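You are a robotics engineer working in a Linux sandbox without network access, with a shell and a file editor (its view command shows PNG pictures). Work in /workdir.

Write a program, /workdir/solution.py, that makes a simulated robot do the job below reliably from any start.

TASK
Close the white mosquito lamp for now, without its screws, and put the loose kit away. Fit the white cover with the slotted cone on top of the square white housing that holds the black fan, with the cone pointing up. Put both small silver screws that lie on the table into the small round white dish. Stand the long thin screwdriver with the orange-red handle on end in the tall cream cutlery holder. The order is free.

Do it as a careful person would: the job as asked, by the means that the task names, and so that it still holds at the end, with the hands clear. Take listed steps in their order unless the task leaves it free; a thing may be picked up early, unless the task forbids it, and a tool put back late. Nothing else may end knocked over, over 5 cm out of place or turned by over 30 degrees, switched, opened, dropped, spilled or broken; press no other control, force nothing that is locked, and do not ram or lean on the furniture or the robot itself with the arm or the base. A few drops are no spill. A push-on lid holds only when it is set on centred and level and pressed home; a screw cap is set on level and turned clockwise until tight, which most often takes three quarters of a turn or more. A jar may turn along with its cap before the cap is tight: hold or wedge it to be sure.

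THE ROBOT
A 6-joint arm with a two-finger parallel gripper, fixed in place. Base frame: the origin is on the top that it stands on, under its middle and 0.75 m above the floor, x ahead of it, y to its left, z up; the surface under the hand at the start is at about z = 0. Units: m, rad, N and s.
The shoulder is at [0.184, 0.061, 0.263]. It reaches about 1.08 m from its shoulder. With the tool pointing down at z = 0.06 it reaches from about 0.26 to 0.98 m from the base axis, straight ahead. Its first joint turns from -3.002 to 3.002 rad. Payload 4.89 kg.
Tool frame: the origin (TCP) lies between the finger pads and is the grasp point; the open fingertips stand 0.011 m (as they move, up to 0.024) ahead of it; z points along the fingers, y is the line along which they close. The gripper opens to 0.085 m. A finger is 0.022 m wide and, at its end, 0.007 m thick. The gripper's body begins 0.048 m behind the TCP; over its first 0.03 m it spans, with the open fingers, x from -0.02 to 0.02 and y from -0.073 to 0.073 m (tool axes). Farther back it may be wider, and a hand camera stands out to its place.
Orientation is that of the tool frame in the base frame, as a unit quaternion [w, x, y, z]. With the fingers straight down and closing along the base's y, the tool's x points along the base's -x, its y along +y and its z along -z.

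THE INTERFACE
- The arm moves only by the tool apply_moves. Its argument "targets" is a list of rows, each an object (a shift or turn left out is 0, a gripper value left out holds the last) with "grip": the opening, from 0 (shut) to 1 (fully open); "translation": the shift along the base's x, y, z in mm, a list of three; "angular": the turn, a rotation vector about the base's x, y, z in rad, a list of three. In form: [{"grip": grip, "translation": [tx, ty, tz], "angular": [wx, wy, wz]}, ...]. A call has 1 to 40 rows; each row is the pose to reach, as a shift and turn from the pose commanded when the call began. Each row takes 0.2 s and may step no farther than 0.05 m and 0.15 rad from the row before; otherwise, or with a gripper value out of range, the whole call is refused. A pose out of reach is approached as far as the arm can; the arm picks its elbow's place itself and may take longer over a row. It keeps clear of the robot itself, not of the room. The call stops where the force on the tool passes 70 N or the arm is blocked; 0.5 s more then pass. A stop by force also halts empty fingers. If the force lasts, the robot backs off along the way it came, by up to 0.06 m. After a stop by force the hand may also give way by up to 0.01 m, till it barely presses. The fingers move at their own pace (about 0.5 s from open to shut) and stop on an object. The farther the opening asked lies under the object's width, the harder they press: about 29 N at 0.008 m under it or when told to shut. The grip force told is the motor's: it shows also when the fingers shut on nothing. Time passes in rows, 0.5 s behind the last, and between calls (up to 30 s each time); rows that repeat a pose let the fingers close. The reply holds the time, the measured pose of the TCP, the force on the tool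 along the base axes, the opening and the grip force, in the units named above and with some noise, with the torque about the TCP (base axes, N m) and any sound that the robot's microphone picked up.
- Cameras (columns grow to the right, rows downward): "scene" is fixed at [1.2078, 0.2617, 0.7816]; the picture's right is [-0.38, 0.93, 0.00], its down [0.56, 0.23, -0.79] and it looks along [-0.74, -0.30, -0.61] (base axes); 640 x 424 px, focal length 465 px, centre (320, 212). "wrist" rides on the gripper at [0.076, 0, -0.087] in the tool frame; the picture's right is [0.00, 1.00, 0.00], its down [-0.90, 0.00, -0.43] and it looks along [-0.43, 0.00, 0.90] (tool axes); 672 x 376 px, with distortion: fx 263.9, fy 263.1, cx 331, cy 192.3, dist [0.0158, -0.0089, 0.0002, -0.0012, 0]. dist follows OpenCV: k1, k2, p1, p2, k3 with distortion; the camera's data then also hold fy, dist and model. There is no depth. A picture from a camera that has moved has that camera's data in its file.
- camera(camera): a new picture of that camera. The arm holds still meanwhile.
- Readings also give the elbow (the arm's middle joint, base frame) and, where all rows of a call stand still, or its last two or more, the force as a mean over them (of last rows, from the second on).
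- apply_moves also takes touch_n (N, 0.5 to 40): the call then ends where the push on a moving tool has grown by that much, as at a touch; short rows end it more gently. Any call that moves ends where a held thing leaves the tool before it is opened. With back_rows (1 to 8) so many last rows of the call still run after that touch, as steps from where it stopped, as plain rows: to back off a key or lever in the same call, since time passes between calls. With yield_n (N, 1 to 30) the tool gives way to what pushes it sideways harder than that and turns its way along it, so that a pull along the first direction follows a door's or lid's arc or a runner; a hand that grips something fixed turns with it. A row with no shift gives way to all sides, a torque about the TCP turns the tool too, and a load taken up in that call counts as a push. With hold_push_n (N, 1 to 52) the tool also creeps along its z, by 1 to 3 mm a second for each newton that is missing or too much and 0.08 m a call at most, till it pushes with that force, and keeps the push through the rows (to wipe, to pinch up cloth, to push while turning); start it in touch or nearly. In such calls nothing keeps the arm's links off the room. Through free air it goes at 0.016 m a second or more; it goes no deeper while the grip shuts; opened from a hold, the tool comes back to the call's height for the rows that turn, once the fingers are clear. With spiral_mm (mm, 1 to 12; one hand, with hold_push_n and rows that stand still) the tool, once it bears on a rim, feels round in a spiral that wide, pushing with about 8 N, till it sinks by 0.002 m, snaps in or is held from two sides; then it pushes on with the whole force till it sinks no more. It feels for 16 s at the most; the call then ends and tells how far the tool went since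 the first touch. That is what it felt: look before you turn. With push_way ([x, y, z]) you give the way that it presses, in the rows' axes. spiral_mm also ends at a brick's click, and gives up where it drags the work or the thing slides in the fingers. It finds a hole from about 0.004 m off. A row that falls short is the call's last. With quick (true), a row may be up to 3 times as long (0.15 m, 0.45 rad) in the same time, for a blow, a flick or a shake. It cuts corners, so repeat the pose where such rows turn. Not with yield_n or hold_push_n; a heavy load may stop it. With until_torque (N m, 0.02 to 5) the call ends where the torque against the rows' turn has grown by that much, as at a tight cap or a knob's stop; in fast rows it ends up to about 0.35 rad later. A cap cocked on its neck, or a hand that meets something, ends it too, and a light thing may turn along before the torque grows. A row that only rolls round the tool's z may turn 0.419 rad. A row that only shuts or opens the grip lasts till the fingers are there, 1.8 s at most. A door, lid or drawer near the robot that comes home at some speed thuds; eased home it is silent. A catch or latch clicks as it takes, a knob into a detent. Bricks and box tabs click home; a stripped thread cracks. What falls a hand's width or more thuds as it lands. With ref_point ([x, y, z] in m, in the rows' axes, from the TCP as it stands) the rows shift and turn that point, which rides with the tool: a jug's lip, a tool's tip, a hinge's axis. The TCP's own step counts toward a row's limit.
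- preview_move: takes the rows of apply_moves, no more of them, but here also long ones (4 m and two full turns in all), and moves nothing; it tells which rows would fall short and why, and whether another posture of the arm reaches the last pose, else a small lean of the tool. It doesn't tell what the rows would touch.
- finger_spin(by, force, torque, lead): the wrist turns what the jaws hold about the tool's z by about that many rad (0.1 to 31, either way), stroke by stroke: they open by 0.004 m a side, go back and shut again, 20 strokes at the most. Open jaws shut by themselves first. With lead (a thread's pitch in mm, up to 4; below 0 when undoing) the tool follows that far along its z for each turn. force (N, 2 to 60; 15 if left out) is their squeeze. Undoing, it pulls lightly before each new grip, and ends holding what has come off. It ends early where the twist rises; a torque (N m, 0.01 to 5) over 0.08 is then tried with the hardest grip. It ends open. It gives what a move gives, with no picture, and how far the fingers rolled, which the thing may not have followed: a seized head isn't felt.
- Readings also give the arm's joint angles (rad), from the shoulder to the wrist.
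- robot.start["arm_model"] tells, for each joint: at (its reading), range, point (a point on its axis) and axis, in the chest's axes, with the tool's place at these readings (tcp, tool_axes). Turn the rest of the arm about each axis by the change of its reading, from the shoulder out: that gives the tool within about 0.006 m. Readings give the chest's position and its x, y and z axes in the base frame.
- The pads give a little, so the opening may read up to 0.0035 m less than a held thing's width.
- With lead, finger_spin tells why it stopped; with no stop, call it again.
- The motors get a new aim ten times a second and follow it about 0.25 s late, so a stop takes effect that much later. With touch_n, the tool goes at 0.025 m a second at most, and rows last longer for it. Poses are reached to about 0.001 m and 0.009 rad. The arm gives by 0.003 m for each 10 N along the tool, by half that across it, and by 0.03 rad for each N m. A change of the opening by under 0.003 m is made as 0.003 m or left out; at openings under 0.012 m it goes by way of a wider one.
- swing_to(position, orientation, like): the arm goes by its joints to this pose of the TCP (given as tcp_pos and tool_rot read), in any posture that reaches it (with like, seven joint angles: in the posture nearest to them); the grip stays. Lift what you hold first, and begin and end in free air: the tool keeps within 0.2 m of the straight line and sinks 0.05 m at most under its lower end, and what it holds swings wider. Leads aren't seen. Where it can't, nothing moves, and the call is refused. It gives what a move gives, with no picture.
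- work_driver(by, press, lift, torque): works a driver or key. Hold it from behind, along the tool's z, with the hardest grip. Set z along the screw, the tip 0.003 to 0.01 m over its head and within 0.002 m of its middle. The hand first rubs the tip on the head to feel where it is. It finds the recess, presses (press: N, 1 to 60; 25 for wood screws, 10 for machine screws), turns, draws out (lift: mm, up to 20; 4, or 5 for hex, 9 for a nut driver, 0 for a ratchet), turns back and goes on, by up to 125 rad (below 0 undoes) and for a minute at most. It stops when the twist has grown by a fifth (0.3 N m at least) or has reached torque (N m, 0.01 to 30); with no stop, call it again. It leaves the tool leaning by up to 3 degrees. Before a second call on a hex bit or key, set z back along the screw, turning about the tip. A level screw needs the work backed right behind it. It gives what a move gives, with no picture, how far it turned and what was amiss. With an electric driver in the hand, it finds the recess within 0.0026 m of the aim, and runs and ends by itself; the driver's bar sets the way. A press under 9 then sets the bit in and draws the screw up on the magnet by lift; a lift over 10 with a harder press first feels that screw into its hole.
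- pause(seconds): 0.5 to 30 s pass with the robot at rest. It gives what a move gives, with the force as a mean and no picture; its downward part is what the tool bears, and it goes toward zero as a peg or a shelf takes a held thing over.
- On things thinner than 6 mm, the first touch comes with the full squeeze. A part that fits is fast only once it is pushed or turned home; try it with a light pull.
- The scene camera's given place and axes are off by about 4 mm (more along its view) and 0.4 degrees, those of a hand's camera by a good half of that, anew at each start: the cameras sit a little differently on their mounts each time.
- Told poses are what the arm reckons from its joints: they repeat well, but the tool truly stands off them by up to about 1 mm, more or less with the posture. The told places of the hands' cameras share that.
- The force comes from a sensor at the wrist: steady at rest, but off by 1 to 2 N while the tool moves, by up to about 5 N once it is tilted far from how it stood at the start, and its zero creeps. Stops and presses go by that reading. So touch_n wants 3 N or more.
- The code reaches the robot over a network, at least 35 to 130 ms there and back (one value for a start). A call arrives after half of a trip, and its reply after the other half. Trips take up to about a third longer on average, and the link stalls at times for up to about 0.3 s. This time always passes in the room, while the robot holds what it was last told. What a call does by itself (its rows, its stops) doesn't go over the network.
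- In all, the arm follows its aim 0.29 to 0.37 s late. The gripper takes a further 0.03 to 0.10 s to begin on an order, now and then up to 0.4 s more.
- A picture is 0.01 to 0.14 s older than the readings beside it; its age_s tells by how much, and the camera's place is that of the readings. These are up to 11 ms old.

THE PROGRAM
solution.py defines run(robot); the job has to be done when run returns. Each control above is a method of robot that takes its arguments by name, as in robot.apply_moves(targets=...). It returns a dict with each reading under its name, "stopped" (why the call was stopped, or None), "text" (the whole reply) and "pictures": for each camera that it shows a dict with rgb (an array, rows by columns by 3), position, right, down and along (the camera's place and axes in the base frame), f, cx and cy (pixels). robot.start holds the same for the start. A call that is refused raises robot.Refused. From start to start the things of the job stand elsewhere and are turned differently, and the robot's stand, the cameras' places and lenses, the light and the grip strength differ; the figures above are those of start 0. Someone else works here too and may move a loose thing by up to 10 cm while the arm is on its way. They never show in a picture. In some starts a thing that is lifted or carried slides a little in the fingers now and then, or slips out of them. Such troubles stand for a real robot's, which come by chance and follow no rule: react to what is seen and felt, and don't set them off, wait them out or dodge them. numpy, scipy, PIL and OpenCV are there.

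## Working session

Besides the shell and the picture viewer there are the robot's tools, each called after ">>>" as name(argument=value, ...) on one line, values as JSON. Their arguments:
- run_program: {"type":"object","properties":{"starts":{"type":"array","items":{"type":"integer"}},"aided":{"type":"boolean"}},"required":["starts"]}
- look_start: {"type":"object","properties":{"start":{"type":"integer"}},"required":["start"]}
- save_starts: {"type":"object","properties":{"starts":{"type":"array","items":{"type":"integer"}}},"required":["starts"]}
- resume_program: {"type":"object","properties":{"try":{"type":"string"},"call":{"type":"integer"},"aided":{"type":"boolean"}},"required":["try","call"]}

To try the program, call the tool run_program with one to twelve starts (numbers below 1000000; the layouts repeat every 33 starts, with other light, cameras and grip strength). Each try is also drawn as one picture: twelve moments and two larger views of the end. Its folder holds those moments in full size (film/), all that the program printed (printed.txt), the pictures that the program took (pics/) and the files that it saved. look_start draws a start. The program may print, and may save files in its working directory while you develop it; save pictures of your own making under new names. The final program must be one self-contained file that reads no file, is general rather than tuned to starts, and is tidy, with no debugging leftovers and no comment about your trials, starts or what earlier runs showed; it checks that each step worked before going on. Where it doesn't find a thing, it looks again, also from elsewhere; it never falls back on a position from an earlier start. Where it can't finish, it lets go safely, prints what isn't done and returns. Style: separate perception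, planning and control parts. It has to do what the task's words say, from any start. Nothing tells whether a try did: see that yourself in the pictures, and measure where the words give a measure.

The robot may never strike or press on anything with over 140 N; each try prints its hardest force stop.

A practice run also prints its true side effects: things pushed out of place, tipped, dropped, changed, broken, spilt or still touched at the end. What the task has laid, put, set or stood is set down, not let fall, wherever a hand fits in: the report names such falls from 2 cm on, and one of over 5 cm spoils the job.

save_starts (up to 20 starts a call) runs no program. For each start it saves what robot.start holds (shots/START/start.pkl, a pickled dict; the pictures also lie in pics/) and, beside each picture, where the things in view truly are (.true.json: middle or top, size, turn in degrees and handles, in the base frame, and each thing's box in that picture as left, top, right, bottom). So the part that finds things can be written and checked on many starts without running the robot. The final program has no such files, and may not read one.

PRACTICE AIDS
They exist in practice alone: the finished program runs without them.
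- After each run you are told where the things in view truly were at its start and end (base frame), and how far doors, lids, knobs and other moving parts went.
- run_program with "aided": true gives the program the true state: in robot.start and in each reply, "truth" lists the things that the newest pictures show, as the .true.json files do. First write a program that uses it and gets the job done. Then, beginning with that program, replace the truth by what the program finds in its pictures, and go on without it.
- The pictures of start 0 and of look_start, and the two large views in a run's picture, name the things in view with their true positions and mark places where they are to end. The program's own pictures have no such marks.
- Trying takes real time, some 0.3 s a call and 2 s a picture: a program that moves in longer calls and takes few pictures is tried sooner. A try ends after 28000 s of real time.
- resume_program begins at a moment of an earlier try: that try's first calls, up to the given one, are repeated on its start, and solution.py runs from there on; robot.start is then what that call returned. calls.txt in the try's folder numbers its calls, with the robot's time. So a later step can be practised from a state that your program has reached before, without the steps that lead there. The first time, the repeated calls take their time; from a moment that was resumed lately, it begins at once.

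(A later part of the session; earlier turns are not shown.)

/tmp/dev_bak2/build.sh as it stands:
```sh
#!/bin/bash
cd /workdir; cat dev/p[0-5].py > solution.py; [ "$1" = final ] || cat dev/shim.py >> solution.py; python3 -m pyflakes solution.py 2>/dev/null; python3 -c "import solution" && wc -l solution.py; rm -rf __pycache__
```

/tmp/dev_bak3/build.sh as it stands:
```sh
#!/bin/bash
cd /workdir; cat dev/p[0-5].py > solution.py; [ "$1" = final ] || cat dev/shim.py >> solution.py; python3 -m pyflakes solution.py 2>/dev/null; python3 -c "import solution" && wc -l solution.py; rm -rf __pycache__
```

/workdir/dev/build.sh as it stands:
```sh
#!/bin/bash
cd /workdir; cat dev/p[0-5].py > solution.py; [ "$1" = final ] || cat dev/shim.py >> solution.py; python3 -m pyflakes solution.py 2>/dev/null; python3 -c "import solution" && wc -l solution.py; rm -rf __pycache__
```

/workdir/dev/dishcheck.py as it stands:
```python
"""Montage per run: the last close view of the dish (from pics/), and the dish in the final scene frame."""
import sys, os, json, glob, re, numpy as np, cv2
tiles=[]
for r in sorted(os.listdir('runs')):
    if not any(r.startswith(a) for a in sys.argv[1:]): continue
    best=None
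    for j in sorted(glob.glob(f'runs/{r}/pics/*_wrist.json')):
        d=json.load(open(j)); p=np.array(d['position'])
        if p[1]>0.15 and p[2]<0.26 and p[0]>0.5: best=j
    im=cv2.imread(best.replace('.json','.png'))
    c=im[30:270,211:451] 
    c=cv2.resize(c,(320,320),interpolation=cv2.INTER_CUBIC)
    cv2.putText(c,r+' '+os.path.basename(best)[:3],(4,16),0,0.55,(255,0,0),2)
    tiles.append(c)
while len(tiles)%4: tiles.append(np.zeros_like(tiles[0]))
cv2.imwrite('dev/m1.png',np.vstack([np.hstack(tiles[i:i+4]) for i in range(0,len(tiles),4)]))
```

>>> run_program(starts=[50,54,56,57,63,65,66,69,71,72,73,75])

```text
start 50: the program ran to its end; ended at 326 s after 163 calls; force stops 0; side effects: none; picture: runs/028_start50/film.png
truly, at the start (base frame, m): slotted cone cover middle [0.524, -0.426, 0.027], turned -88.0 degrees; mosquito lamp housing middle [0.612, -0.218, 0.04], turned 87.0 degrees; small dish middle [0.64, 0.3, 0.011], turned 90.0 degrees; red screwdriver middle [0.641, 0.146, 0.006], turned 94.0 degrees; cutlery holder middle [0.543, 0.05, 0.11], turned 81.0 degrees; hot air brush switch middle [0.45, 0.133, 0.048], slid to -0.0 (shut 0.0, open 0.014)
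truly, at the end (base frame, m): slotted cone cover middle [0.612, -0.218, 0.101], turned -93.0 degrees; mosquito lamp housing middle [0.612, -0.218, 0.04], turned 87.0 degrees; long screw middle [0.647, 0.31, 0.006], turned -137.0 degrees; small dish middle [0.64, 0.3, 0.011], turned 90.0 degrees; long screw middle [0.635, 0.292, 0.006], turned -123.0 degrees; red screwdriver middle [0.565, 0.044, 0.113], turned 81.0 degrees; cutlery holder middle [0.543, 0.05, 0.11], turned 81.0 degrees; fan rotor middle [0.611, -0.217, 0.066], turned to 5.5 degrees (shut 0.0, open 360.0); lamp fan middle [0.611, -0.217, 0.065], turned 84.0 degrees; cook button middle [0.402, -0.364, 0.186], slid to -0.0 (shut 0.0, open 0.002); black screwdriver middle [0.625, -0.046, 0.011], turned -64.0 degrees; rice cooker lid middle [0.3, -0.279, 0.173], turned to 0.1 degrees (shut 0.0, open 88.0); rice cooker handle middle [0.284, -0.155, 0.13], turned to -0.0 degrees (shut 0.0, open 98.0); clear drip tray middle [0.543, 0.049, 0.013], turned 81.0 degrees; rice cooker middle [0.3, -0.275, 0.079], turned 97.0 degrees; green marker middle [0.433, 0.04, 0.008], turned -39.0 degrees
truly, parts that move: hot air brush switch slides from 0 (shut) to 14 (open) mm: -0 at the start, -0 to -0 on the way, -0 at the end; cook button slides from 0 (shut) to 2 (open) mm: -0 at the start, -0 to -0 on the way, -0 at the end; rice cooker lid turns from 0 (shut) to 88 (open) degrees: 0.1 at the start, 0.1 to 0.1 on the way, 0.1 at the end; rice cooker handle turns from 0 (shut) to 98 (open) degrees: -0 at the start, -0 to -0 on the way, -0 at the end; fan rotor turns from 0 (shut) to 360 (open) degrees: 5 at the start, 5 to 5.5 on the way, 5.5 at the end; warm button slides from 0 (shut) to 2 (open) mm: -0 at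 the start, -0 to -0 on the way, -0 at the end; stop button slides from 0 (shut) to 2 (open) mm: -0 at the start, -0 to -0 on the way, -0 at the end; power strip switch turns from -12 (shut) to 12 (open) degrees: 12 at the start, 12 to 12 on the way, 12 at the end
Done: stand the screwdriver in the cutlery holder
Done: put both screws into the dish
Done: fit the cover on the housing

start 54: the program ran to its end; ended at 274 s after 151 calls; force stops 0; side effects: none; picture: runs/028_start54/film.png
truly, at the start (base frame, m): slotted cone cover middle [0.577, -0.357, 0.027], turned 14.0 degrees; mosquito lamp housing middle [0.612, -0.219, 0.04], turned 87.0 degrees; small dish middle [0.64, 0.3, 0.011], turned 90.0 degrees; red screwdriver middle [0.641, 0.146, 0.006], turned 94.0 degrees; cutlery holder middle [0.543, 0.05, 0.11], turned 81.0 degrees; hot air brush switch middle [0.45, 0.133, 0.048], slid to -0.0 (shut 0.0, open 0.014); vented catch box middle [0.35, 0.27, 0.031], turned 98.0 degrees; insulating tape middle [0.515, 0.385, 0.01], turned 90.0 degrees; hot air brush middle [0.443, 0.119, 0.024], turned 92.0 degrees; marker cap middle [0.463, 0.076, 0.008], turned -39.0 degrees
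truly, at the end (base frame, m): slotted cone cover middle [0.612, -0.218, 0.101], turned 87.0 degrees; mosquito lamp housing middle [0.612, -0.218, 0.04], turned 87.0 degrees; small dish middle [0.64, 0.3, 0.011], turned 90.0 degrees; red screwdriver middle [0.565, 0.045, 0.113], turned 81.0 degrees; cutlery holder middle [0.543, 0.05, 0.11], turned 81.0 degrees; fan rotor middle [0.611, -0.218, 0.066], turned to 5.6 degrees (shut 0.0, open 360.0); lamp fan middle [0.611, -0.218, 0.065], turned 84.0 degrees; black screwdriver middle [0.625, -0.047, 0.011], turned -64.0 degrees; rice cooker lid middle [0.3, -0.279, 0.173], turned to 0.1 degrees (shut 0.0, open 88.0); rice cooker handle middle [0.284, -0.155, 0.13], turned to -0.0 degrees (shut 0.0, open 98.0); clear drip tray middle [0.543, 0.049, 0.013], turned 81.0 degrees; rice cooker middle [0.299, -0.276, 0.079], turned 97.0 degrees
truly, parts that move: hot air brush switch slides from 0 (shut) to 14 (open) mm: -0 at the start, -0 to -0 on the way, -0 at the end; cook button slides from 0 (shut) to 2 (open) mm: -0 at the start, -0 to -0 on the way, -0 at the end; rice cooker lid turns from 0 (shut) to 88 (open) degrees: 0.1 at the start, 0.1 to 0.1 on the way, 0.1 at the end; rice cooker handle turns from 0 (shut) to 98 (open) degrees: -0 at the start, -0 to -0 on the way, -0 at the end; fan rotor turns from 0 (shut) to 360 (open) degrees: 5 at the start, 5 to 5.6 on the way, 5.6 at the end; warm button slides from 0 (shut) to 2 (open) mm: -0 at the start, -0 to -0 on the way, -0 at the end; stop button slides from 0 (shut) to 2 (open) mm: -0 at the start, -0 to -0 on the way, -0 at the end; power strip switch turns from -12 (shut) to 12 (open) degrees: 12 at the start, 12 to 12 on the way, 12 at the end
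Done: stand the screwdriver in the cutlery holder
Done: put both screws into the dish
Done: fit the cover on the housing

start 56: the program ran to its end; ended at 306 s after 161 calls; force stops 0; side effects: none; picture: runs/028_start56/film.png
truly, at the start (base frame, m): slotted cone cover middle [0.674, -0.313, 0.027], turned 72.0 degrees; mosquito lamp housing middle [0.612, -0.169, 0.04], turned 87.0 degrees; small dish middle [0.681, 0.325, 0.011], turned 166.0 degrees; red screwdriver middle [0.641, 0.196, 0.006], turned 94.0 degrees; cutlery holder middle [0.543, 0.1, 0.11], turned 81.0 degrees; vented catch box middle [0.35, 0.32, 0.031], turned 98.0 degrees
truly, at the end (base frame, m): slotted cone cover middle [0.611, -0.169, 0.101], turned 87.0 degrees; mosquito lamp housing middle [0.611, -0.169, 0.04], turned 87.0 degrees; long screw middle [0.672, 0.33, 0.006], turned 147.0 degrees; small dish middle [0.681, 0.325, 0.011], turned 166.0 degrees; long screw middle [0.692, 0.323, 0.006], turned 148.0 degrees; red screwdriver middle [0.564, 0.093, 0.113], turned 81.0 degrees; cutlery holder middle [0.543, 0.1, 0.11], turned 81.0 degrees; fan rotor middle [0.611, -0.168, 0.066], turned to 5.4 degrees (shut 0.0, open 360.0); lamp fan middle [0.611, -0.168, 0.065], turned 84.0 degrees; cook button middle [0.402, -0.314, 0.186], slid to -0.0 (shut 0.0, open 0.002); black screwdriver middle [0.625, 0.003, 0.011], turned -64.0 degrees; rice cooker lid middle [0.3, -0.229, 0.173], turned to 0.1 degrees (shut 0.0, open 88.0); rice cooker handle middle [0.284, -0.105, 0.13], turned to -0.0 degrees (shut 0.0, open 98.0); clear drip tray middle [0.543, 0.099, 0.013], turned 81.0 degrees; rice cooker middle [0.299, -0.226, 0.079], turned 97.0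 degrees; green marker middle [0.433, 0.09, 0.008], turned -39.0 degrees
truly, parts that move: cook button slides from 0 (shut) to 2 (open) mm: -0 at the start, -0 to -0 on the way, -0 at the end; rice cooker lid turns from 0 (shut) to 88 (open) degrees: 0.1 at the start, 0.1 to 0.1 on the way, 0.1 at the end; rice cooker handle turns from 0 (shut) to 98 (open) degrees: -0 at the start, -0 to -0 on the way, -0 at the end; fan rotor turns from 0 (shut) to 360 (open) degrees: 5 at the start, 5 to 5.4 on the way, 5.4 at the end; warm button slides from 0 (shut) to 2 (open) mm: -0 at the start, -0 to -0 on the way, -0 at the end; stop button slides from 0 (shut) to 2 (open) mm: -0 at the start, -0 to -0 on the way, -0 at the end; hot air brush switch slides from 0 (shut) to 14 (open) mm: -0 at the start, -0 to -0 on the way, -0 at the end; power strip switch turns from -12 (shut) to 12 (open) degrees: 12 at the start, 12 to 12 on the way, 12 at the end
Done: stand the screwdriver in the cutlery holder
Done: put both screws into the dish
Done: fit the cover on the housing

start 57: the program ran to its end; ended at 313 s after 168 calls; force stops 0; side effects: none; picture: runs/028_start57/film.png
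truly, at the start (base frame, m): slotted cone cover middle [0.521, -0.495, 0.027], turned -16.0 degrees; mosquito lamp housing middle [0.612, -0.219, 0.04], turned 87.0 degrees; small dish middle [0.663, 0.28, 0.011], turned -88.0 degrees; red screwdriver middle [0.641, 0.146, 0.006], turned 94.0 degrees; cutlery holder middle [0.543, 0.05, 0.11], turned 81.0 degrees; cook button middle [0.402, -0.364, 0.186], slid to -0.0 (shut 0.0, open 0.002); warm button middle [0.382, -0.386, 0.186], slid to -0.0 (shut 0.0, open 0.002); rice cooker lid middle [0.3, -0.279, 0.173], turned to 0.1 degrees (shut 0.0, open 88.0); stop button middle [0.242, -0.398, 0.186], slid to -0.0 (shut 0.0, open 0.002); fan lead middle [0.573, -0.19, 0.078]; rice cooker handle middle [0.284, -0.155, 0.13], turned to -0.0 degrees (shut 0.0, open 98.0); fan rotor middle [0.611, -0.218, 0.066], turned to 5.0 degrees (shut 0.0, open 360.0); lamp fan middle [0.611, -0.218, 0.065], turned 84.0 degrees; rice cooker middle [0.299, -0.276, 0.079], turned 97.0 degrees
truly, at the end (base frame, m): slotted cone cover middle [0.611, -0.218, 0.101], turned -93.0 degrees; mosquito lamp housing middle [0.611, -0.218, 0.04], turned 87.0 degrees; small dish middle [0.663, 0.28, 0.011], turned -88.0 degrees; red screwdriver middle [0.566, 0.045, 0.113], turned 81.0 degrees; cutlery holder middle [0.543, 0.05, 0.11], turned 81.0 degrees; fan rotor middle [0.61, -0.218, 0.066], turned to 6.0 degrees (shut 0.0, open 360.0); lamp fan middle [0.61, -0.218, 0.065], turned 84.0 degrees; cook button middle [0.402, -0.364, 0.186], slid to -0.0 (shut 0.0, open 0.002); warm button middle [0.382, -0.386, 0.186], slid to -0.0 (shut 0.0, open 0.002); black screwdriver middle [0.625, -0.047, 0.011], turned -64.0 degrees; rice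 cooker lid middle [0.3, -0.279, 0.173], turned to 0.1 degrees (shut 0.0, open 88.0); rice cooker handle middle [0.284, -0.155, 0.13], turned to -0.0 degrees (shut 0.0, open 98.0); rice cooker middle [0.299, -0.276, 0.079], turned 97.0 degrees; clear drip tray middle [0.543, 0.049, 0.013], turned 81.0 degrees; green marker middle [0.433, 0.04, 0.008], turned -39.0 degrees
truly, parts that move: cook button slides from 0 (shut) to 2 (open) mm: -0 at the start, -0 to -0 on the way, -0 at the end; warm button slides from 0 (shut) to 2 (open) mm: -0 at the start, -0 to -0 on the way, -0 at the end; rice cooker lid turns from 0 (shut) to 88 (open) degrees: 0.1 at the start, 0.1 to 0.1 on the way, 0.1 at the end; stop button slides from 0 (shut) to 2 (open) mm: -0 at the start, -0 to -0 on the way, -0 at the end; rice cooker handle turns from 0 (shut) to 98 (open) degrees: -0 at the start, -0 to -0 on the way, -0 at the end; fan rotor turns from 0 (shut) to 360 (open) degrees: 5 at the start, 5 to 6 on the way, 6 at the end; hot air brush switch slides from 0 (shut) to 14 (open) mm: -0 at the start, -0 to -0 on the way, -0 at the end; top second parts cabinet drawer slides from 0 (shut) to 109 (open) mm: 0 at the start, 0 to 0 on the way, 0 at the end
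Done: stand the screwdriver in the cutlery holder
Done: put both screws into the dish
Done: fit the cover on the housing

start 63: the program ran to its end; ended at 256 s after 147 calls; force stops 0; side effects: none; picture: runs/028_start63/film.png
truly, at the start (base frame, m): slotted cone cover middle [0.63, -0.31, 0.027], turned 90.0 degrees; mosquito lamp housing middle [0.612, -0.169, 0.04], turned 87.0 degrees; small dish middle [0.64, 0.35, 0.011], turned 90.0 degrees; red screwdriver middle [0.641, 0.196, 0.006], turned 94.0 degrees; cutlery holder middle [0.543, 0.1, 0.11], turned 81.0 degrees; hot air brush switch middle [0.45, 0.183, 0.048], slid to -0.0 (shut 0.0, open 0.014)
truly, at the end (base frame, m): slotted cone cover middle [0.612, -0.169, 0.101], turned 87.0 degrees; mosquito lamp housing middle [0.612, -0.169, 0.04], turned 87.0 degrees; small dish middle [0.64, 0.35, 0.011], turned 90.0 degrees; red screwdriver middle [0.569, 0.094, 0.114], turned 81.0 degrees; cutlery holder middle [0.543, 0.1, 0.11], turned 81.0 degrees; fan rotor middle [0.611, -0.169, 0.066], turned to 5.7 degrees (shut 0.0, open 360.0); lamp fan middle [0.611, -0.169, 0.065], turned 84.0 degrees; cook button middle [0.402, -0.314, 0.186], slid to -0.0 (shut 0.0, open 0.002); warm button middle [0.382, -0.336, 0.186], slid to -0.0 (shut 0.0, open 0.002); black screwdriver middle [0.625, 0.003, 0.011], turned -64.0 degrees; rice cooker lid middle [0.3, -0.229, 0.173], turned to 0.1 degrees (shut 0.0, open 88.0); rice cooker handle middle [0.284, -0.105, 0.13], turned to -0.0 degrees (shut 0.0, open 98.0); clear drip tray middle [0.543, 0.099, 0.013], turned 81.0 degrees; rice cooker middle [0.299, -0.226, 0.079], turned 97.0 degrees; lid release button middle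 [0.319, -0.387, 0.139], slid to -0.0 (shut 0.0, open 0.004); green marker middle [0.433, 0.09, 0.008], turned -39.0 degrees
truly, parts that move: hot air brush switch slides from 0 (shut) to 14 (open) mm: -0 at the start, -0 to -0 on the way, -0 at the end; cook button slides from 0 (shut) to 2 (open) mm: -0 at the start, -0 to -0 on the way, -0 at the end; warm button slides from 0 (shut) to 2 (open) mm: -0 at the start, -0 to -0 on the way, -0 at the end; rice cooker lid turns from 0 (shut) to 88 (open) degrees: 0.1 at the start, 0.1 to 0.1 on the way, 0.1 at the end; lid release button slides from 0 (shut) to 4 (open) mm: -0 at the start, -0 to -0 on the way, -0 at the end; stop button slides from 0 (shut) to 2 (open) mm: -0 at the start, -0 to -0 on the way, -0 at the end; rice cooker handle turns from 0 (shut) to 98 (open) degrees: -0 at the start, -0 to -0 on the way, -0 at the end; fan rotor turns from 0 (shut) to 360 (open) degrees: 5 at the start, 5 to 5.7 on the way, 5.7 at the end
Done: stand the screwdriver in the cutlery holder
Done: put both screws into the dish
Done: fit the cover on the housing

start 65: the program ran to its end; ended at 294 s after 159 calls; force stops 0; side effects: none; picture: runs/028_start65/film.png
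truly, at the start (base frame, m): slotted cone cover middle [0.63, -0.36, 0.027], turned 90.0 degrees; mosquito lamp housing middle [0.612, -0.218, 0.04], turned 87.0 degrees; small dish middle [0.64, 0.3, 0.011], turned 90.0 degrees; red screwdriver middle [0.641, 0.146, 0.006], turned 94.0 degrees; cutlery holder middle [0.543, 0.05, 0.11], turned 81.0 degrees; cook button middle [0.402, -0.364, 0.186], slid to -0.0 (shut 0.0, open 0.002); rice cooker lid middle [0.3, -0.279, 0.173], turned to 0.1 degrees (shut 0.0, open 88.0); warm button middle [0.382, -0.386, 0.186], slid to -0.0 (shut 0.0, open 0.002); rice cooker handle middle [0.284, -0.155, 0.13], turned to -0.0 degrees (shut 0.0, open 98.0); fan lead middle [0.573, -0.19, 0.078]; stop button middle [0.242, -0.398, 0.186], slid to -0.0 (shut 0.0, open 0.002); fan rotor middle [0.611, -0.218, 0.066], turned to 5.0 degrees (shut 0.0, open 360.0); lid release button middle [0.319, -0.437, 0.139], slid to -0.0 (shut 0.0, open 0.004); lamp fan middle [0.611, -0.218, 0.065], turned 84.0 degrees
truly, at the end (base frame, m): slotted cone cover middle [0.612, -0.218, 0.101], turned 87.0 degrees; mosquito lamp housing middle [0.612, -0.218, 0.04], turned 87.0 degrees; small dish middle [0.64, 0.3, 0.011], turned 90.0 degrees; red screwdriver middle [0.565, 0.046, 0.113], turned 81.0 degrees; cutlery holder middle [0.543, 0.05, 0.11], turned 81.0 degrees; fan rotor middle [0.612, -0.218, 0.066], turned to 5.5 degrees (shut 0.0, open 360.0); lamp fan middle [0.612, -0.218, 0.065], turned 84.0 degrees; cook button middle [0.402, -0.364, 0.186], slid to -0.0 (shut 0.0, open 0.002); warm button middle [0.382, -0.386, 0.186], slid to -0.0 (shut 0.0, open 0.002); black screwdriver middle [0.625, -0.046, 0.011], turned -64.0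 degrees; rice cooker lid middle [0.3, -0.279, 0.173], turned to 0.1 degrees (shut 0.0, open 88.0); rice cooker handle middle [0.284, -0.155, 0.13], turned to -0.0 degrees (shut 0.0, open 98.0); clear drip tray middle [0.543, 0.049, 0.013], turned 81.0 degrees; rice cooker middle [0.3, -0.275, 0.079], turned 97.0 degrees; lid release button middle [0.319, -0.437, 0.139], slid to -0.0 (shut 0.0, open 0.004); green marker middle [0.433, 0.04, 0.008], turned -39.0 degrees
truly, parts that move: cook button slides from 0 (shut) to 2 (open) mm: -0 at the start, -0 to -0 on the way, -0 at the end; rice cooker lid turns from 0 (shut) to 88 (open) degrees: 0.1 at the start, 0.1 to 0.1 on the way, 0.1 at the end; warm button slides from 0 (shut) to 2 (open) mm: -0 at the start, -0 to -0 on the way, -0 at the end; rice cooker handle turns from 0 (shut) to 98 (open) degrees: -0 at the start, -0 to -0 on the way, -0 at the end; stop button slides from 0 (shut) to 2 (open) mm: -0 at the start, -0 to -0 on the way, -0 at the end; fan rotor turns from 0 (shut) to 360 (open) degrees: 5 at the start, 5 to 5.5 on the way, 5.5 at the end; lid release button slides from 0 (shut) to 4 (open) mm: -0 at the start, -0 to -0 on the way, -0 at the end; hot air brush switch slides from 0 (shut) to 14 (open) mm: -0 at the start, -0 to -0 on the way, -0 at the end
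Done: stand the screwdriver in the cutlery holder
Done: put both screws into the dish
  the cover has moved
Done: fit the cover on the housing

start 66: the program ran to its end; ended at 293 s after 157 calls; force stops 0; side effects: none; picture: runs/028_start66/film.png
truly, at the start (base frame, m): slotted cone cover middle [0.63, -0.36, 0.027], turned 90.0 degrees; mosquito lamp housing middle [0.612, -0.219, 0.04], turned 87.0 degrees; small dish middle [0.64, 0.3, 0.011], turned 90.0 degrees; red screwdriver middle [0.641, 0.146, 0.006], turned 94.0 degrees; cutlery holder middle [0.543, 0.05, 0.11], turned 81.0 degrees; hot air brush switch middle [0.45, 0.133, 0.048], slid to -0.0 (shut 0.0, open 0.014)
truly, at the end (base frame, m): slotted cone cover middle [0.612, -0.219, 0.101], turned 87.0 degrees; mosquito lamp housing middle [0.612, -0.219, 0.04], turned 87.0 degrees; small dish middle [0.64, 0.3, 0.011], turned 90.0 degrees; red screwdriver middle [0.566, 0.045, 0.113], turned 81.0 degrees; cutlery holder middle [0.543, 0.05, 0.11], turned 81.0 degrees; fan rotor middle [0.612, -0.218, 0.066], turned to 5.4 degrees (shut 0.0, open 360.0); lamp fan middle [0.612, -0.218, 0.065], turned 84.0 degrees; cook button middle [0.402, -0.364, 0.186], slid to -0.0 (shut 0.0, open 0.002); warm button middle [0.382, -0.386, 0.186], slid to -0.0 (shut 0.0, open 0.002); black screwdriver middle [0.625, -0.047, 0.011], turned -64.0 degrees; rice cooker lid middle [0.3, -0.279, 0.173], turned to 0.1 degrees (shut 0.0, open 88.0); rice cooker handle middle [0.284, -0.155, 0.13], turned to -0.0 degrees (shut 0.0, open 98.0); clear drip tray middle [0.543, 0.049, 0.013], turned 81.0 degrees; rice cooker middle [0.299, -0.276, 0.079], turned 97.0 degrees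; lid release button middle [0.319, -0.437, 0.139], slid to -0.0 (shut 0.0, open 0.004); green marker middle [0.433, 0.04, 0.008], turned -39.0 degrees
truly, parts that move: hot air brush switch slides from 0 (shut) to 14 (open) mm: -0 at the start, -0 to -0 on the way, -0 at the end; cook button slides from 0 (shut) to 2 (open) mm: -0 at the start, -0 to -0 on the way, -0 at the end; warm button slides from 0 (shut) to 2 (open) mm: -0 at the start, -0 to -0 on the way, -0 at the end; rice cooker lid turns from 0 (shut) to 88 (open) degrees: 0.1 at the start, 0.1 to 0.1 on the way, 0.1 at the end; stop button slides from 0 (shut) to 2 (open) mm: -0 at the start, -0 to -0 on the way, -0 at the end; lid release button slides from 0 (shut) to 4 (open) mm: -0 at the start, -0 to -0 on the way, -0 at the end; rice cooker handle turns from 0 (shut) to 98 (open) degrees: -0 at the start, -0 to -0 on the way, -0 at the end; fan rotor turns from 0 (shut) to 360 (open) degrees: 5 at the start, 5 to 5.4 on the way, 5.4 at the end
Done: stand the screwdriver in the cutlery holder
Done: put both screws into the dish
Done: fit the cover on the housing

start 69: the program ran to its end; ended at 280 s after 149 calls; force stops 0; side effects: none; picture: runs/028_start69/film.png
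truly, at the start (base frame, m): slotted cone cover middle [0.56, -0.426, 0.027], turned 38.0 degrees; mosquito lamp housing middle [0.612, -0.218, 0.04], turned 87.0 degrees; small dish middle [0.64, 0.3, 0.011], turned 90.0 degrees; red screwdriver middle [0.641, 0.146, 0.006], turned 94.0 degrees; cutlery holder middle [0.543, 0.05, 0.11], turned 81.0 degrees
truly, at the end (base frame, m): slotted cone cover middle [0.611, -0.218, 0.101], turned 87.0 degrees; mosquito lamp housing middle [0.611, -0.218, 0.04], turned 87.0 degrees; small dish middle [0.64, 0.3, 0.011], turned 90.0 degrees; red screwdriver middle [0.565, 0.045, 0.113], turned 81.0 degrees; cutlery holder middle [0.543, 0.05, 0.11], turned 81.0 degrees; fan rotor middle [0.611, -0.218, 0.066], turned to 5.3 degrees (shut 0.0, open 360.0); lamp fan middle [0.611, -0.218, 0.065], turned 84.0 degrees; cook button middle [0.402, -0.364, 0.186], slid to -0.0 (shut 0.0, open 0.002); warm button middle [0.382, -0.386, 0.186], slid to -0.0 (shut 0.0, open 0.002); black screwdriver middle [0.625, -0.046, 0.011], turned -64.0 degrees; rice cooker lid middle [0.3, -0.279, 0.173], turned to 0.1 degrees (shut 0.0, open 88.0); rice cooker handle middle [0.284, -0.155, 0.13], turned to -0.0 degrees (shut 0.0, open 98.0); clear drip tray middle [0.543, 0.049, 0.013], turned 81.0 degrees; rice cooker middle [0.3, -0.275, 0.079], turned 97.0 degrees; green marker middle [0.433, 0.04, 0.008], turned -39.0 degrees; stop button middle [0.242, -0.398, 0.186], slid to -0.0 (shut 0.0, open 0.002)
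truly, parts that move: cook button slides from 0 (shut) to 2 (open) mm: -0 at the start, -0 to -0 on the way, -0 at the end; warm button slides from 0 (shut) to 2 (open) mm: -0 at the start, -0 to -0 on the way, -0 at the end; rice cooker lid turns from 0 (shut) to 88 (open) degrees: 0.1 at the start, 0.1 to 0.1 on the way, 0.1 at the end; stop button slides from 0 (shut) to 2 (open) mm: -0 at the start, -0 to -0 on the way, -0 at the end; rice cooker handle turns from 0 (shut) to 98 (open) degrees: -0 at the start, -0 to -0 on the way, -0 at the end; fan rotor turns from 0 (shut) to 360 (open) degrees: 5 at the start, 5 to 5.3 on the way, 5.3 at the end; hot air brush switch slides from 0 (shut) to 14 (open) mm: -0 at the start, -0 to -0 on the way, -0 at the end; power strip switch turns from -12 (shut) to 12 (open) degrees: 12 at the start, 12 to 12 on the way, 12 at the end
Done: stand the screwdriver in the cutlery holder
Done: put both screws into the dish
Done: fit the cover on the housing

start 71: the program ran to its end; ended at 379 s after 215 calls; force stops 0; side effects: none; picture: runs/028_start71/film.png
truly, at the start (base frame, m): slotted cone cover middle [0.67, -0.443, 0.027], turned 114.0 degrees; mosquito lamp housing middle [0.612, -0.169, 0.04], turned 87.0 degrees; small dish middle [0.697, 0.324, 0.011], turned 78.0 degrees; red screwdriver middle [0.641, 0.196, 0.006], turned 94.0 degrees; cutlery holder middle [0.543, 0.1, 0.11], turned 81.0 degrees
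truly, at the end (base frame, m): slotted cone cover middle [0.612, -0.167, 0.101], turned 87.0 degrees; mosquito lamp housing middle [0.612, -0.167, 0.04], turned 87.0 degrees; long screw middle [0.686, 0.321, 0.006], turned -170.0 degrees; small dish middle [0.697, 0.324, 0.011], turned 78.0 degrees; long screw middle [0.707, 0.325, 0.006], turned 171.0 degrees; red screwdriver middle [0.571, 0.094, 0.114], turned 81.0 degrees; cutlery holder middle [0.543, 0.1, 0.11], turned 81.0 degrees; fan rotor middle [0.612, -0.167, 0.066], turned to 5.3 degrees (shut 0.0, open 360.0); lamp fan middle [0.612, -0.167, 0.065], turned 84.0 degrees; black screwdriver middle [0.625, 0.003, 0.011], turned -64.0 degrees; rice cooker lid middle [0.3, -0.229, 0.173], turned to 0.1 degrees (shut 0.0, open 88.0); rice cooker handle middle [0.284, -0.105, 0.13], turned to -0.0 degrees (shut 0.0, open 98.0); clear drip tray middle [0.543, 0.099, 0.013], turned 81.0 degrees; rice cooker middle [0.299, -0.226, 0.079], turned 97.0 degrees
truly, parts that move: cook button slides from 0 (shut) to 2 (open) mm: -0 at the start, -0 to -0 on the way, -0 at the end; rice cooker lid turns from 0 (shut) to 88 (open) degrees: 0.1 at the start, 0.1 to 0.1 on the way, 0.1 at the end; stop button slides from 0 (shut) to 2 (open) mm: -0 at the start, -0 to -0 on the way, -0 at the end; rice cooker handle turns from 0 (shut) to 98 (open) degrees: -0 at the start, -0 to -0 on the way, -0 at the end; fan rotor turns from 0 (shut) to 360 (open) degrees: 5 at the start, 5 to 5.3 on the way, 5.3 at the end; warm button slides from 0 (shut) to 2 (open) mm: -0 at the start, -0 to -0 on the way, -0 at the end; hot air brush switch slides from 0 (shut) to 14 (open) mm: -0 at the start, -0 to -0 on the way, -0 at the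 end; power strip switch turns from -12 (shut) to 12 (open) degrees: 12 at the start, 12 to 12 on the way, 12 at the end
Done: stand the screwdriver in the cutlery holder
Done: put both screws into the dish
  it slipped out of the fingers
Done: fit the cover on the housing

start 72: the program ran to its end; ended at 269 s after 147 calls; force stops 0; side effects: none; picture: runs/028_start72/film.png
truly, at the start (base frame, m): slotted cone cover middle [0.54, -0.477, 0.027], turned 60.0 degrees; mosquito lamp housing middle [0.612, -0.218, 0.04], turned 87.0 degrees; small dish middle [0.64, 0.3, 0.011], turned 90.0 degrees; red screwdriver middle [0.641, 0.146, 0.006], turned 94.0 degrees; cutlery holder middle [0.543, 0.05, 0.11], turned 81.0 degrees; vented catch box middle [0.35, 0.27, 0.031], turned 98.0 degrees; hot air brush switch middle [0.45, 0.133, 0.048], slid to -0.0 (shut 0.0, open 0.014); power strip switch middle [0.198, 0.295, 0.032], turned to 12.0 degrees (shut -12.0, open 12.0); hot air brush middle [0.443, 0.12, 0.024], turned 92.0 degrees
truly, at the end (base frame, m): slotted cone cover middle [0.612, -0.219, 0.101], turned 87.0 degrees; mosquito lamp housing middle [0.612, -0.219, 0.04], turned 87.0 degrees; small dish middle [0.64, 0.3, 0.011], turned 90.0 degrees; red screwdriver middle [0.565, 0.045, 0.113], turned 81.0 degrees; cutlery holder middle [0.543, 0.05, 0.11], turned 81.0 degrees; fan rotor middle [0.612, -0.219, 0.066], turned to 5.6 degrees (shut 0.0, open 360.0); lamp fan middle [0.612, -0.219, 0.065], turned 84.0 degrees; black screwdriver middle [0.625, -0.046, 0.011], turned -64.0 degrees; rice cooker lid middle [0.3, -0.279, 0.173], turned to 0.1 degrees (shut 0.0, open 88.0); rice cooker handle middle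 [0.284, -0.155, 0.13], turned to -0.0 degrees (shut 0.0, open 98.0); clear drip tray middle [0.543, 0.049, 0.013], turned 81.0 degrees; rice cooker middle [0.3, -0.275, 0.079], turned 97.0 degrees
truly, parts that move: hot air brush switch slides from 0 (shut) to 14 (open) mm: -0 at the start, -0 to -0 on the way, -0 at the end; power strip switch turns from -12 (shut) to 12 (open) degrees: 12 at the start, 12 to 12 on the way, 12 at the end; cook button slides from 0 (shut) to 2 (open) mm: -0 at the start, -0 to -0 on the way, -0 at the end; rice cooker lid turns from 0 (shut) to 88 (open) degrees: 0.1 at the start, 0.1 to 0.1 on the way, 0.1 at the end; rice cooker handle turns from 0 (shut) to 98 (open) degrees: -0 at the start, -0 to -0 on the way, -0 at the end; fan rotor turns from 0 (shut) to 360 (open) degrees: 5 at the start, 5 to 5.6 on the way, 5.6 at the end; warm button slides from 0 (shut) to 2 (open) mm: -0 at the start, -0 to -0 on the way, -0 at the end; stop button slides from 0 (shut) to 2 (open) mm: -0 at the start, -0 to -0 on the way, -0 at the end
Done: stand the screwdriver in the cutlery holder
Done: put both screws into the dish
Done: fit the cover on the housing

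start 73: the program ran to its end; ended at 270 s after 151 calls; force stops 0; side effects: none; picture: runs/028_start73/film.png
truly, at the start (base frame, m): slotted cone cover middle [0.673, -0.494, 0.027], turned 88.0 degrees; mosquito lamp housing middle [0.612, -0.218, 0.04], turned 87.0 degrees; small dish middle [0.64, 0.3, 0.011], turned 90.0 degrees; red screwdriver middle [0.641, 0.146, 0.006], turned 94.0 degrees; cutlery holder middle [0.543, 0.05, 0.11], turned 81.0 degrees; hot air brush switch middle [0.45, 0.133, 0.048], slid to -0.0 (shut 0.0, open 0.014)
truly, at the end (base frame, m): slotted cone cover middle [0.611, -0.218, 0.101], turned 87.0 degrees; mosquito lamp housing middle [0.611, -0.218, 0.04], turned 87.0 degrees; long screw middle [0.631, 0.305, 0.006], turned 148.0 degrees; small dish middle [0.64, 0.3, 0.011], turned 90.0 degrees; long screw middle [0.65, 0.299, 0.006], turned 147.0 degrees; red screwdriver middle [0.57, 0.044, 0.114], turned 81.0 degrees; cutlery holder middle [0.543, 0.05, 0.11], turned 81.0 degrees; fan rotor middle [0.611, -0.217, 0.066], turned to 5.5 degrees (shut 0.0, open 360.0); lamp fan middle [0.611, -0.217, 0.065], turned 84.0 degrees; cook button middle [0.402, -0.364, 0.186], slid to -0.0 (shut 0.0, open 0.002); black screwdriver middle [0.625, -0.046, 0.011], turned -64.0 degrees; warm button middle [0.382, -0.386, 0.186], slid to -0.0 (shut 0.0, open 0.002); rice cooker lid middle [0.3, -0.279, 0.173], turned to 0.1 degrees (shut 0.0, open 88.0); rice cooker handle middle [0.284, -0.155, 0.13], turned to -0.0 degrees (shut 0.0, open 98.0); clear drip tray middle [0.543, 0.049, 0.013], turned 81.0 degrees; rice cooker middle [0.3, -0.275, 0.079], turned 97.0 degrees
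truly, parts that move: hot air brush switch slides from 0 (shut) to 14 (open) mm: -0 at the start, -0 to -0 on the way, -0 at the end; cook button slides from 0 (shut) to 2 (open) mm: -0 at the start, -0 to -0 on the way, -0 at the end; warm button slides from 0 (shut) to 2 (open) mm: -0 at the start, -0 to -0 on the way, -0 at the end; rice cooker lid turns from 0 (shut) to 88 (open) degrees: 0.1 at the start, 0.1 to 0.1 on the way, 0.1 at the end; stop button slides from 0 (shut) to 2 (open) mm: -0 at the start, -0 to -0 on the way, -0 at the end; rice cooker handle turns from 0 (shut) to 98 (open) degrees: -0 at the start, -0 to -0 on the way, -0 at the end; fan rotor turns from 0 (shut) to 360 (open) degrees: 5 at the start, 5 to 5.5 on the way, 5.5 at the end; top second parts cabinet drawer slides from 0 (shut) to 109 (open) mm: 0 at the start, 0 to 0 on the way, 0 at the end
Done: stand the screwdriver in the cutlery holder
Done: put both screws into the dish
Done: fit the cover on the housing

start 75: the program ran to its end; ended at 266 s after 151 calls; force stops 0; side effects: none; picture: runs/028_start75/film.png
truly, at the start (base frame, m): slotted cone cover middle [0.671, -0.483, 0.027], turned -104.0 degrees; mosquito lamp housing middle [0.612, -0.218, 0.04], turned 87.0 degrees; small dish middle [0.64, 0.3, 0.011], turned 90.0 degrees; red screwdriver middle [0.641, 0.146, 0.006], turned 94.0 degrees; cutlery holder middle [0.543, 0.05, 0.11], turned 81.0 degrees; fan lead middle [0.573, -0.19, 0.078]; cook button middle [0.402, -0.364, 0.186], slid to -0.0 (shut 0.0, open 0.002); fan rotor middle [0.611, -0.218, 0.066], turned to 5.0 degrees (shut 0.0, open 360.0); lamp fan middle [0.611, -0.218, 0.065], turned 84.0 degrees; rice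 cooker lid middle [0.3, -0.279, 0.173], turned to 0.1 degrees (shut 0.0, open 88.0); rice cooker handle middle [0.284, -0.155, 0.13], turned to -0.0 degrees (shut 0.0, open 98.0)
truly, at the end (base frame, m): slotted cone cover middle [0.612, -0.219, 0.101], turned -93.0 degrees; mosquito lamp housing middle [0.612, -0.219, 0.04], turned 87.0 degrees; long screw middle [0.632, 0.306, 0.006], turned 149.0 degrees; small dish middle [0.64, 0.3, 0.011], turned 90.0 degrees; long screw middle [0.651, 0.298, 0.006], turned 147.0 degrees; red screwdriver middle [0.564, 0.044, 0.113], turned 81.0 degrees; cutlery holder middle [0.543, 0.05, 0.11], turned 81.0 degrees; fan rotor middle [0.612, -0.218, 0.066], turned to 6.4 degrees (shut 0.0, open 360.0); lamp fan middle [0.612, -0.218, 0.065], turned 84.0 degrees; black screwdriver middle [0.625, -0.046, 0.011], turned -64.0 degrees; rice cooker lid middle [0.3, -0.279, 0.173], turned to 0.1 degrees (shut 0.0, open 88.0); rice cooker handle middle [0.284, -0.155, 0.13], turned to -0.0 degrees (shut 0.0, open 98.0); clear drip tray middle [0.543, 0.049, 0.013], turned 81.0 degrees; rice cooker middle [0.3, -0.275, 0.079], turned 97.0 degrees; green marker middle [0.433, 0.04, 0.008], turned -39.0 degrees; marker cap middle [0.463, 0.076, 0.008], turned -39.0 degrees
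truly, parts that move: cook button slides from 0 (shut) to 2 (open) mm: -0 at the start, -0 to -0 on the way, -0 at the end; fan rotor turns from 0 (shut) to 360 (open) degrees: 5 at the start, 5 to 6.4 on the way, 6.4 at the end; rice cooker lid turns from 0 (shut) to 88 (open) degrees: 0.1 at the start, 0.1 to 0.1 on the way, 0.1 at the end; rice cooker handle turns from 0 (shut) to 98 (open) degrees: -0 at the start, -0 to -0 on the way, -0 at the end; warm button slides from 0 (shut) to 2 (open) mm: -0 at the start, -0 to -0 on the way, -0 at the end; stop button slides from 0 (shut) to 2 (open) mm: -0 at the start, -0 to -0 on the way, -0 at the end; hot air brush switch slides from 0 (shut) to 14 (open) mm: -0 at the start, -0 to -0 on the way, -0 at the end; power strip switch turns from -12 (shut) to 12 (open) degrees: 12 at the start, 12 to 12 on the way, 12 at the end
Done: stand the screwdriver in the cutlery holder
Done: put both screws into the dish
Done: fit the cover on the housing
```

```bash
cd /workdir && python3 dev/dishcheck.py 028; for r in runs/028_*; do echo $r $(grep -ci snap $r/calls.txt) $(grep -ci "pop" $r/calls.txt) $(grep -ci "thud" $r/calls.txt); done; sed -n 1,4p runs/028_start71/calls.txt | cut -c1-220; grep -n -i "left the\|thud" runs/028_start71/calls.txt | cut -c1-260; ls runs/028_start71/pics/*.png | sed 's/.*\///' | tr '\n' ' '; ls runs/028_start65/pics/*.png | sed 's/.*\///' | tr '\n' ' '
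```

```text
runs/028_start50 0 0 0
runs/028_start54 0 0 0
runs/028_start56 0 0 0
runs/028_start57 0 0 0
runs/028_start63 0 0 0
runs/028_start65 0 0 0
runs/028_start66 0 0 0
runs/028_start69 0 0 0
runs/028_start71 0 0 0
runs/028_start72 0 0 0
runs/028_start73 0 0 0
runs/028_start75 0 0 0
1 4.6 s apply_moves
2 5.7 s pause
3 5.7 s camera
4 8.0 s apply_moves
000_scene.png 000_wrist.png 004_wrist.png 007_wrist.png 011_wrist.png 014_wrist.png 018_wrist.png 021_wrist.png 025_wrist.png 028_wrist.png 033_wrist.png 037_wrist.png 041_wrist.png 046_wrist.png 051_wrist.png 056_wrist.png 063_wrist.png 074_wrist.png 077_wrist.png 081_wrist.png 086_wrist.png 090_wrist.png 101_wrist.png 110_wrist.png 115_wrist.png 120_wrist.png 130_wrist.png 139_wrist.png 143_wrist.png 147_wrist.png 151_wrist.png 155_wrist.png 163_wrist.png 166_wrist.png 170_wrist.png 173_wrist.png 183_wrist.png 186_wrist.png 189_wrist.png 192_wrist.png 196_wrist.png 199_wrist.png 202_wrist.png 205_wrist.png 208_wrist.png 212_wrist.png 217_wrist.png 220_wrist.png 223_wrist.png 226_wrist.png 233_wrist.png 236_wrist.png 248_wrist.png 000_scene.png 000_wrist.png 003_wrist.png 007_wrist.png 010_wrist.png 014_wrist.png 017_wrist.png 021_wrist.png 024_wrist.png 028_wrist.png 033_wrist.png 038_wrist.png 042_wrist.png 047_wrist.png 052_wrist.png 057_wrist.png 064_wrist.png 075_wrist.png 079_wrist.png 082_wrist.png 094_wrist.png 104_wrist.png 107_wrist.png 118_wrist.png 127_wrist.png 131_wrist.png 135_wrist.png 143_wrist.png 146_wrist.png 150_wrist.png 153_wrist.png 156_wrist.png 160_wrist.png 163_wrist.png 166_wrist.png 173_wrist.png 176_wrist.png 189_wrist.png 
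```

View /workdir/dev/m1.png

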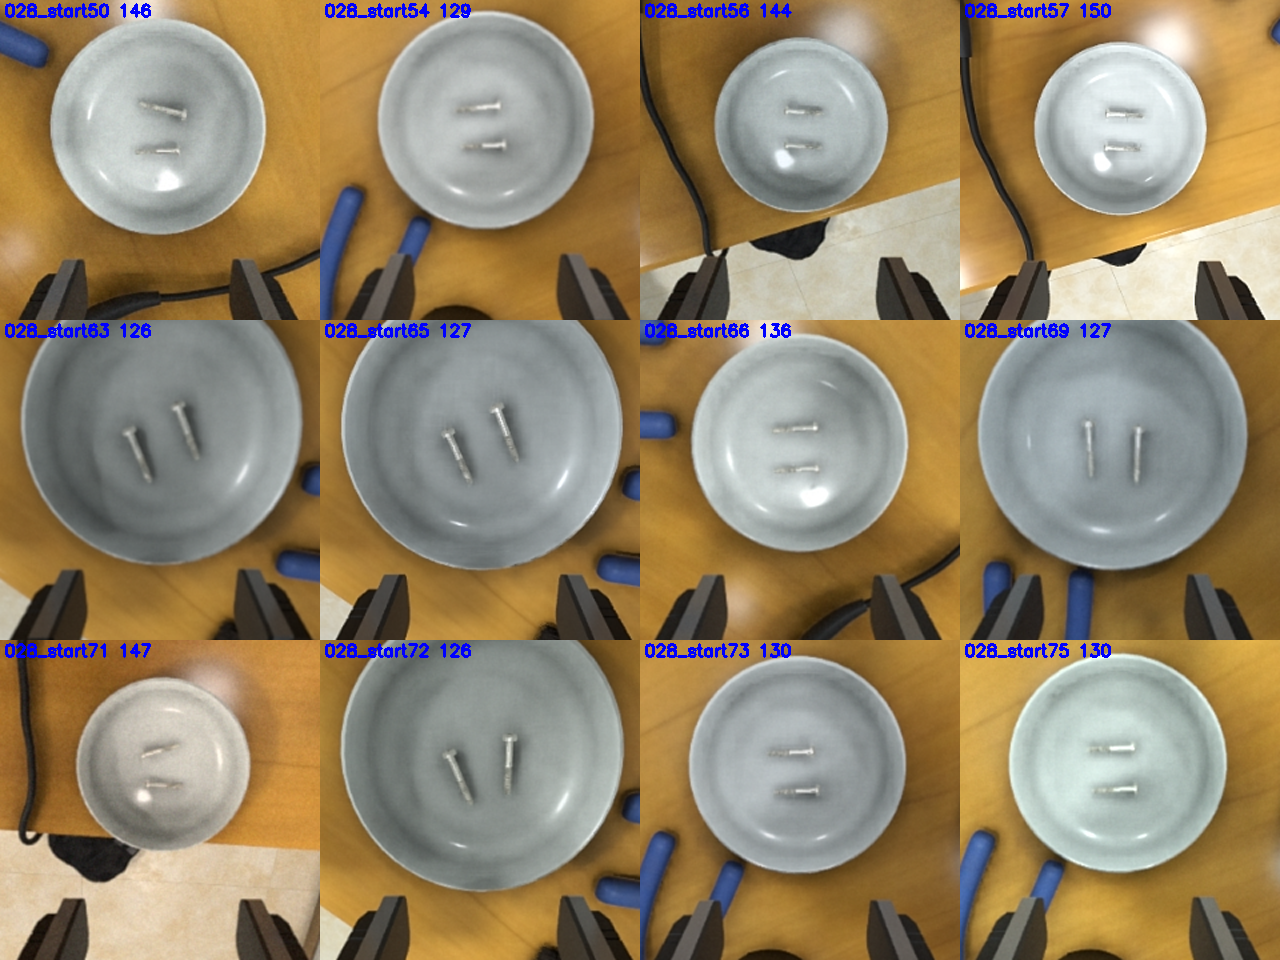

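View /workdir/runs/028_start71/film.png

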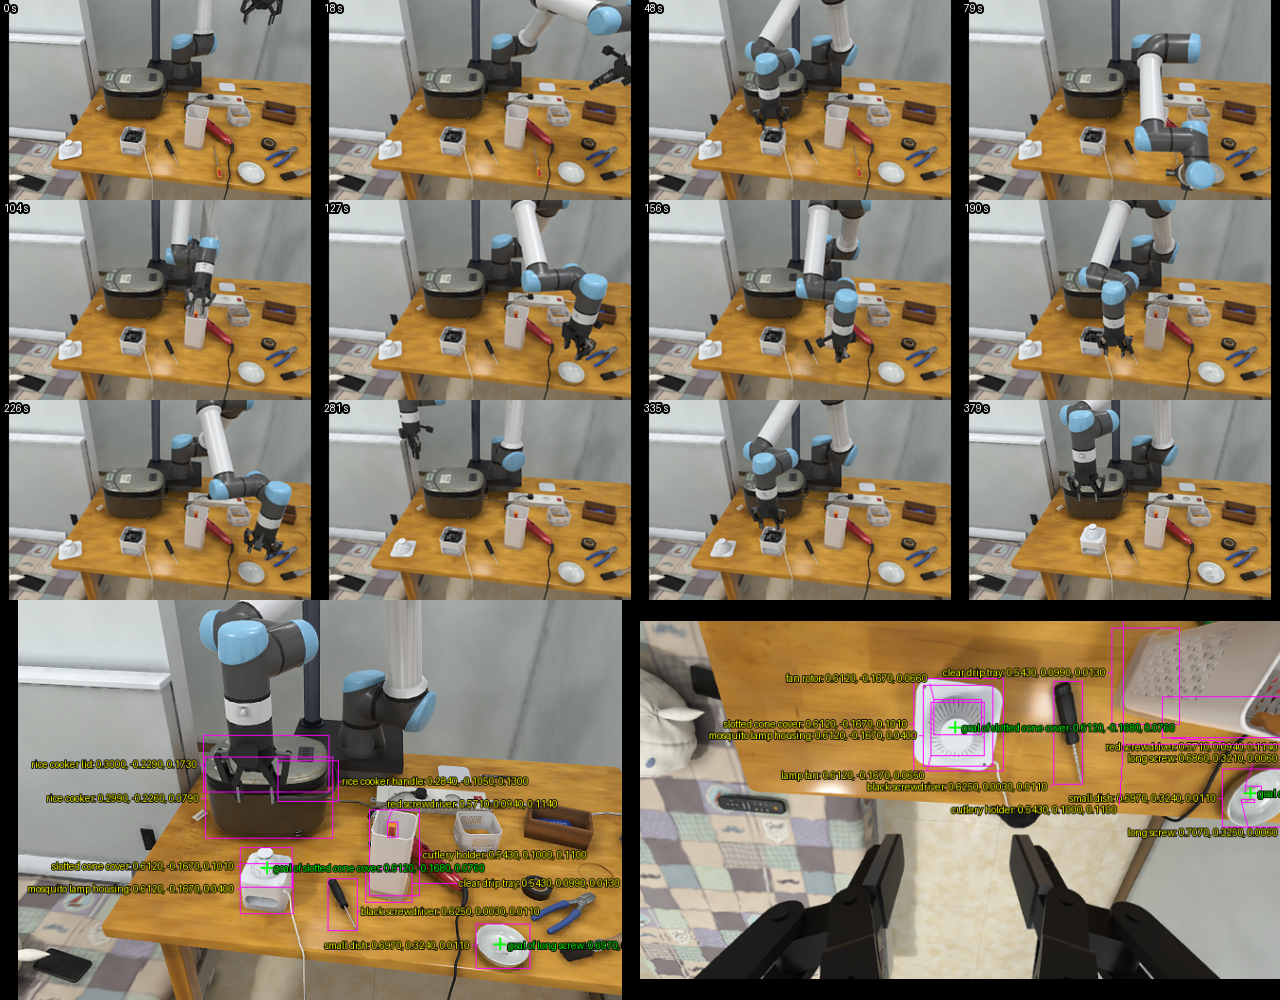

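```bash
cd /workdir && cat dev/drop2.py
```

```text
# practice only: stale places and a cover let go over the housing, to exercise the recovery
def _once(name, fn):
    plain, state = getattr(Job, name), []
    def wrapped(self, *a):
        if not state:
            state.append(1); fn(self, np.random.default_rng(int(abs(self.arm.mount).sum() * 1e7) + len(name)))
        return plain(self, *a)
    setattr(Job, name, wrapped)
def _stale(outline, lo, hi):
    def fn(job, rng):
        d = rng.uniform(lo, hi) * heading(rng.uniform(-np.pi, np.pi)); print('  [stale', outline.name, d.round(3), ']')
        job.things[outline] = job.things[outline].shifted(d)
    return fn
def _drop(job, rng):
    d = rng.uniform(0.0, 0.03) * heading(rng.uniform(-np.pi, np.pi)); print('  [cover let go', d.round(3), ']')
    job.arm.move(job.arm.pose.shifted(d)); job.arm.release(0.045); job.arm.weight(); job.arm.set_opening(0.027)
    raise Lost("it slipped out of the fingers")
_once('put_driver_in_holder', _stale(HOLDER, 0.03, 0.08))
_once('lay_screw_in_dish', _stale(DISH, 0.03, 0.09))
_once('seat_cover', _stale(HOUSING, 0.03, 0.08))
_once('press_home', _drop)
```

```bash
cd /workdir && dev/build.sh && grep -v "^_once('put_driver\|^_once('lay_screw\|^_once('seat_cover" dev/drop2.py >> solution.py && tail -2 solution.py
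```

```text
1520 solution.py
    raise Lost("it slipped out of the fingers")
_once('press_home', _drop)
```

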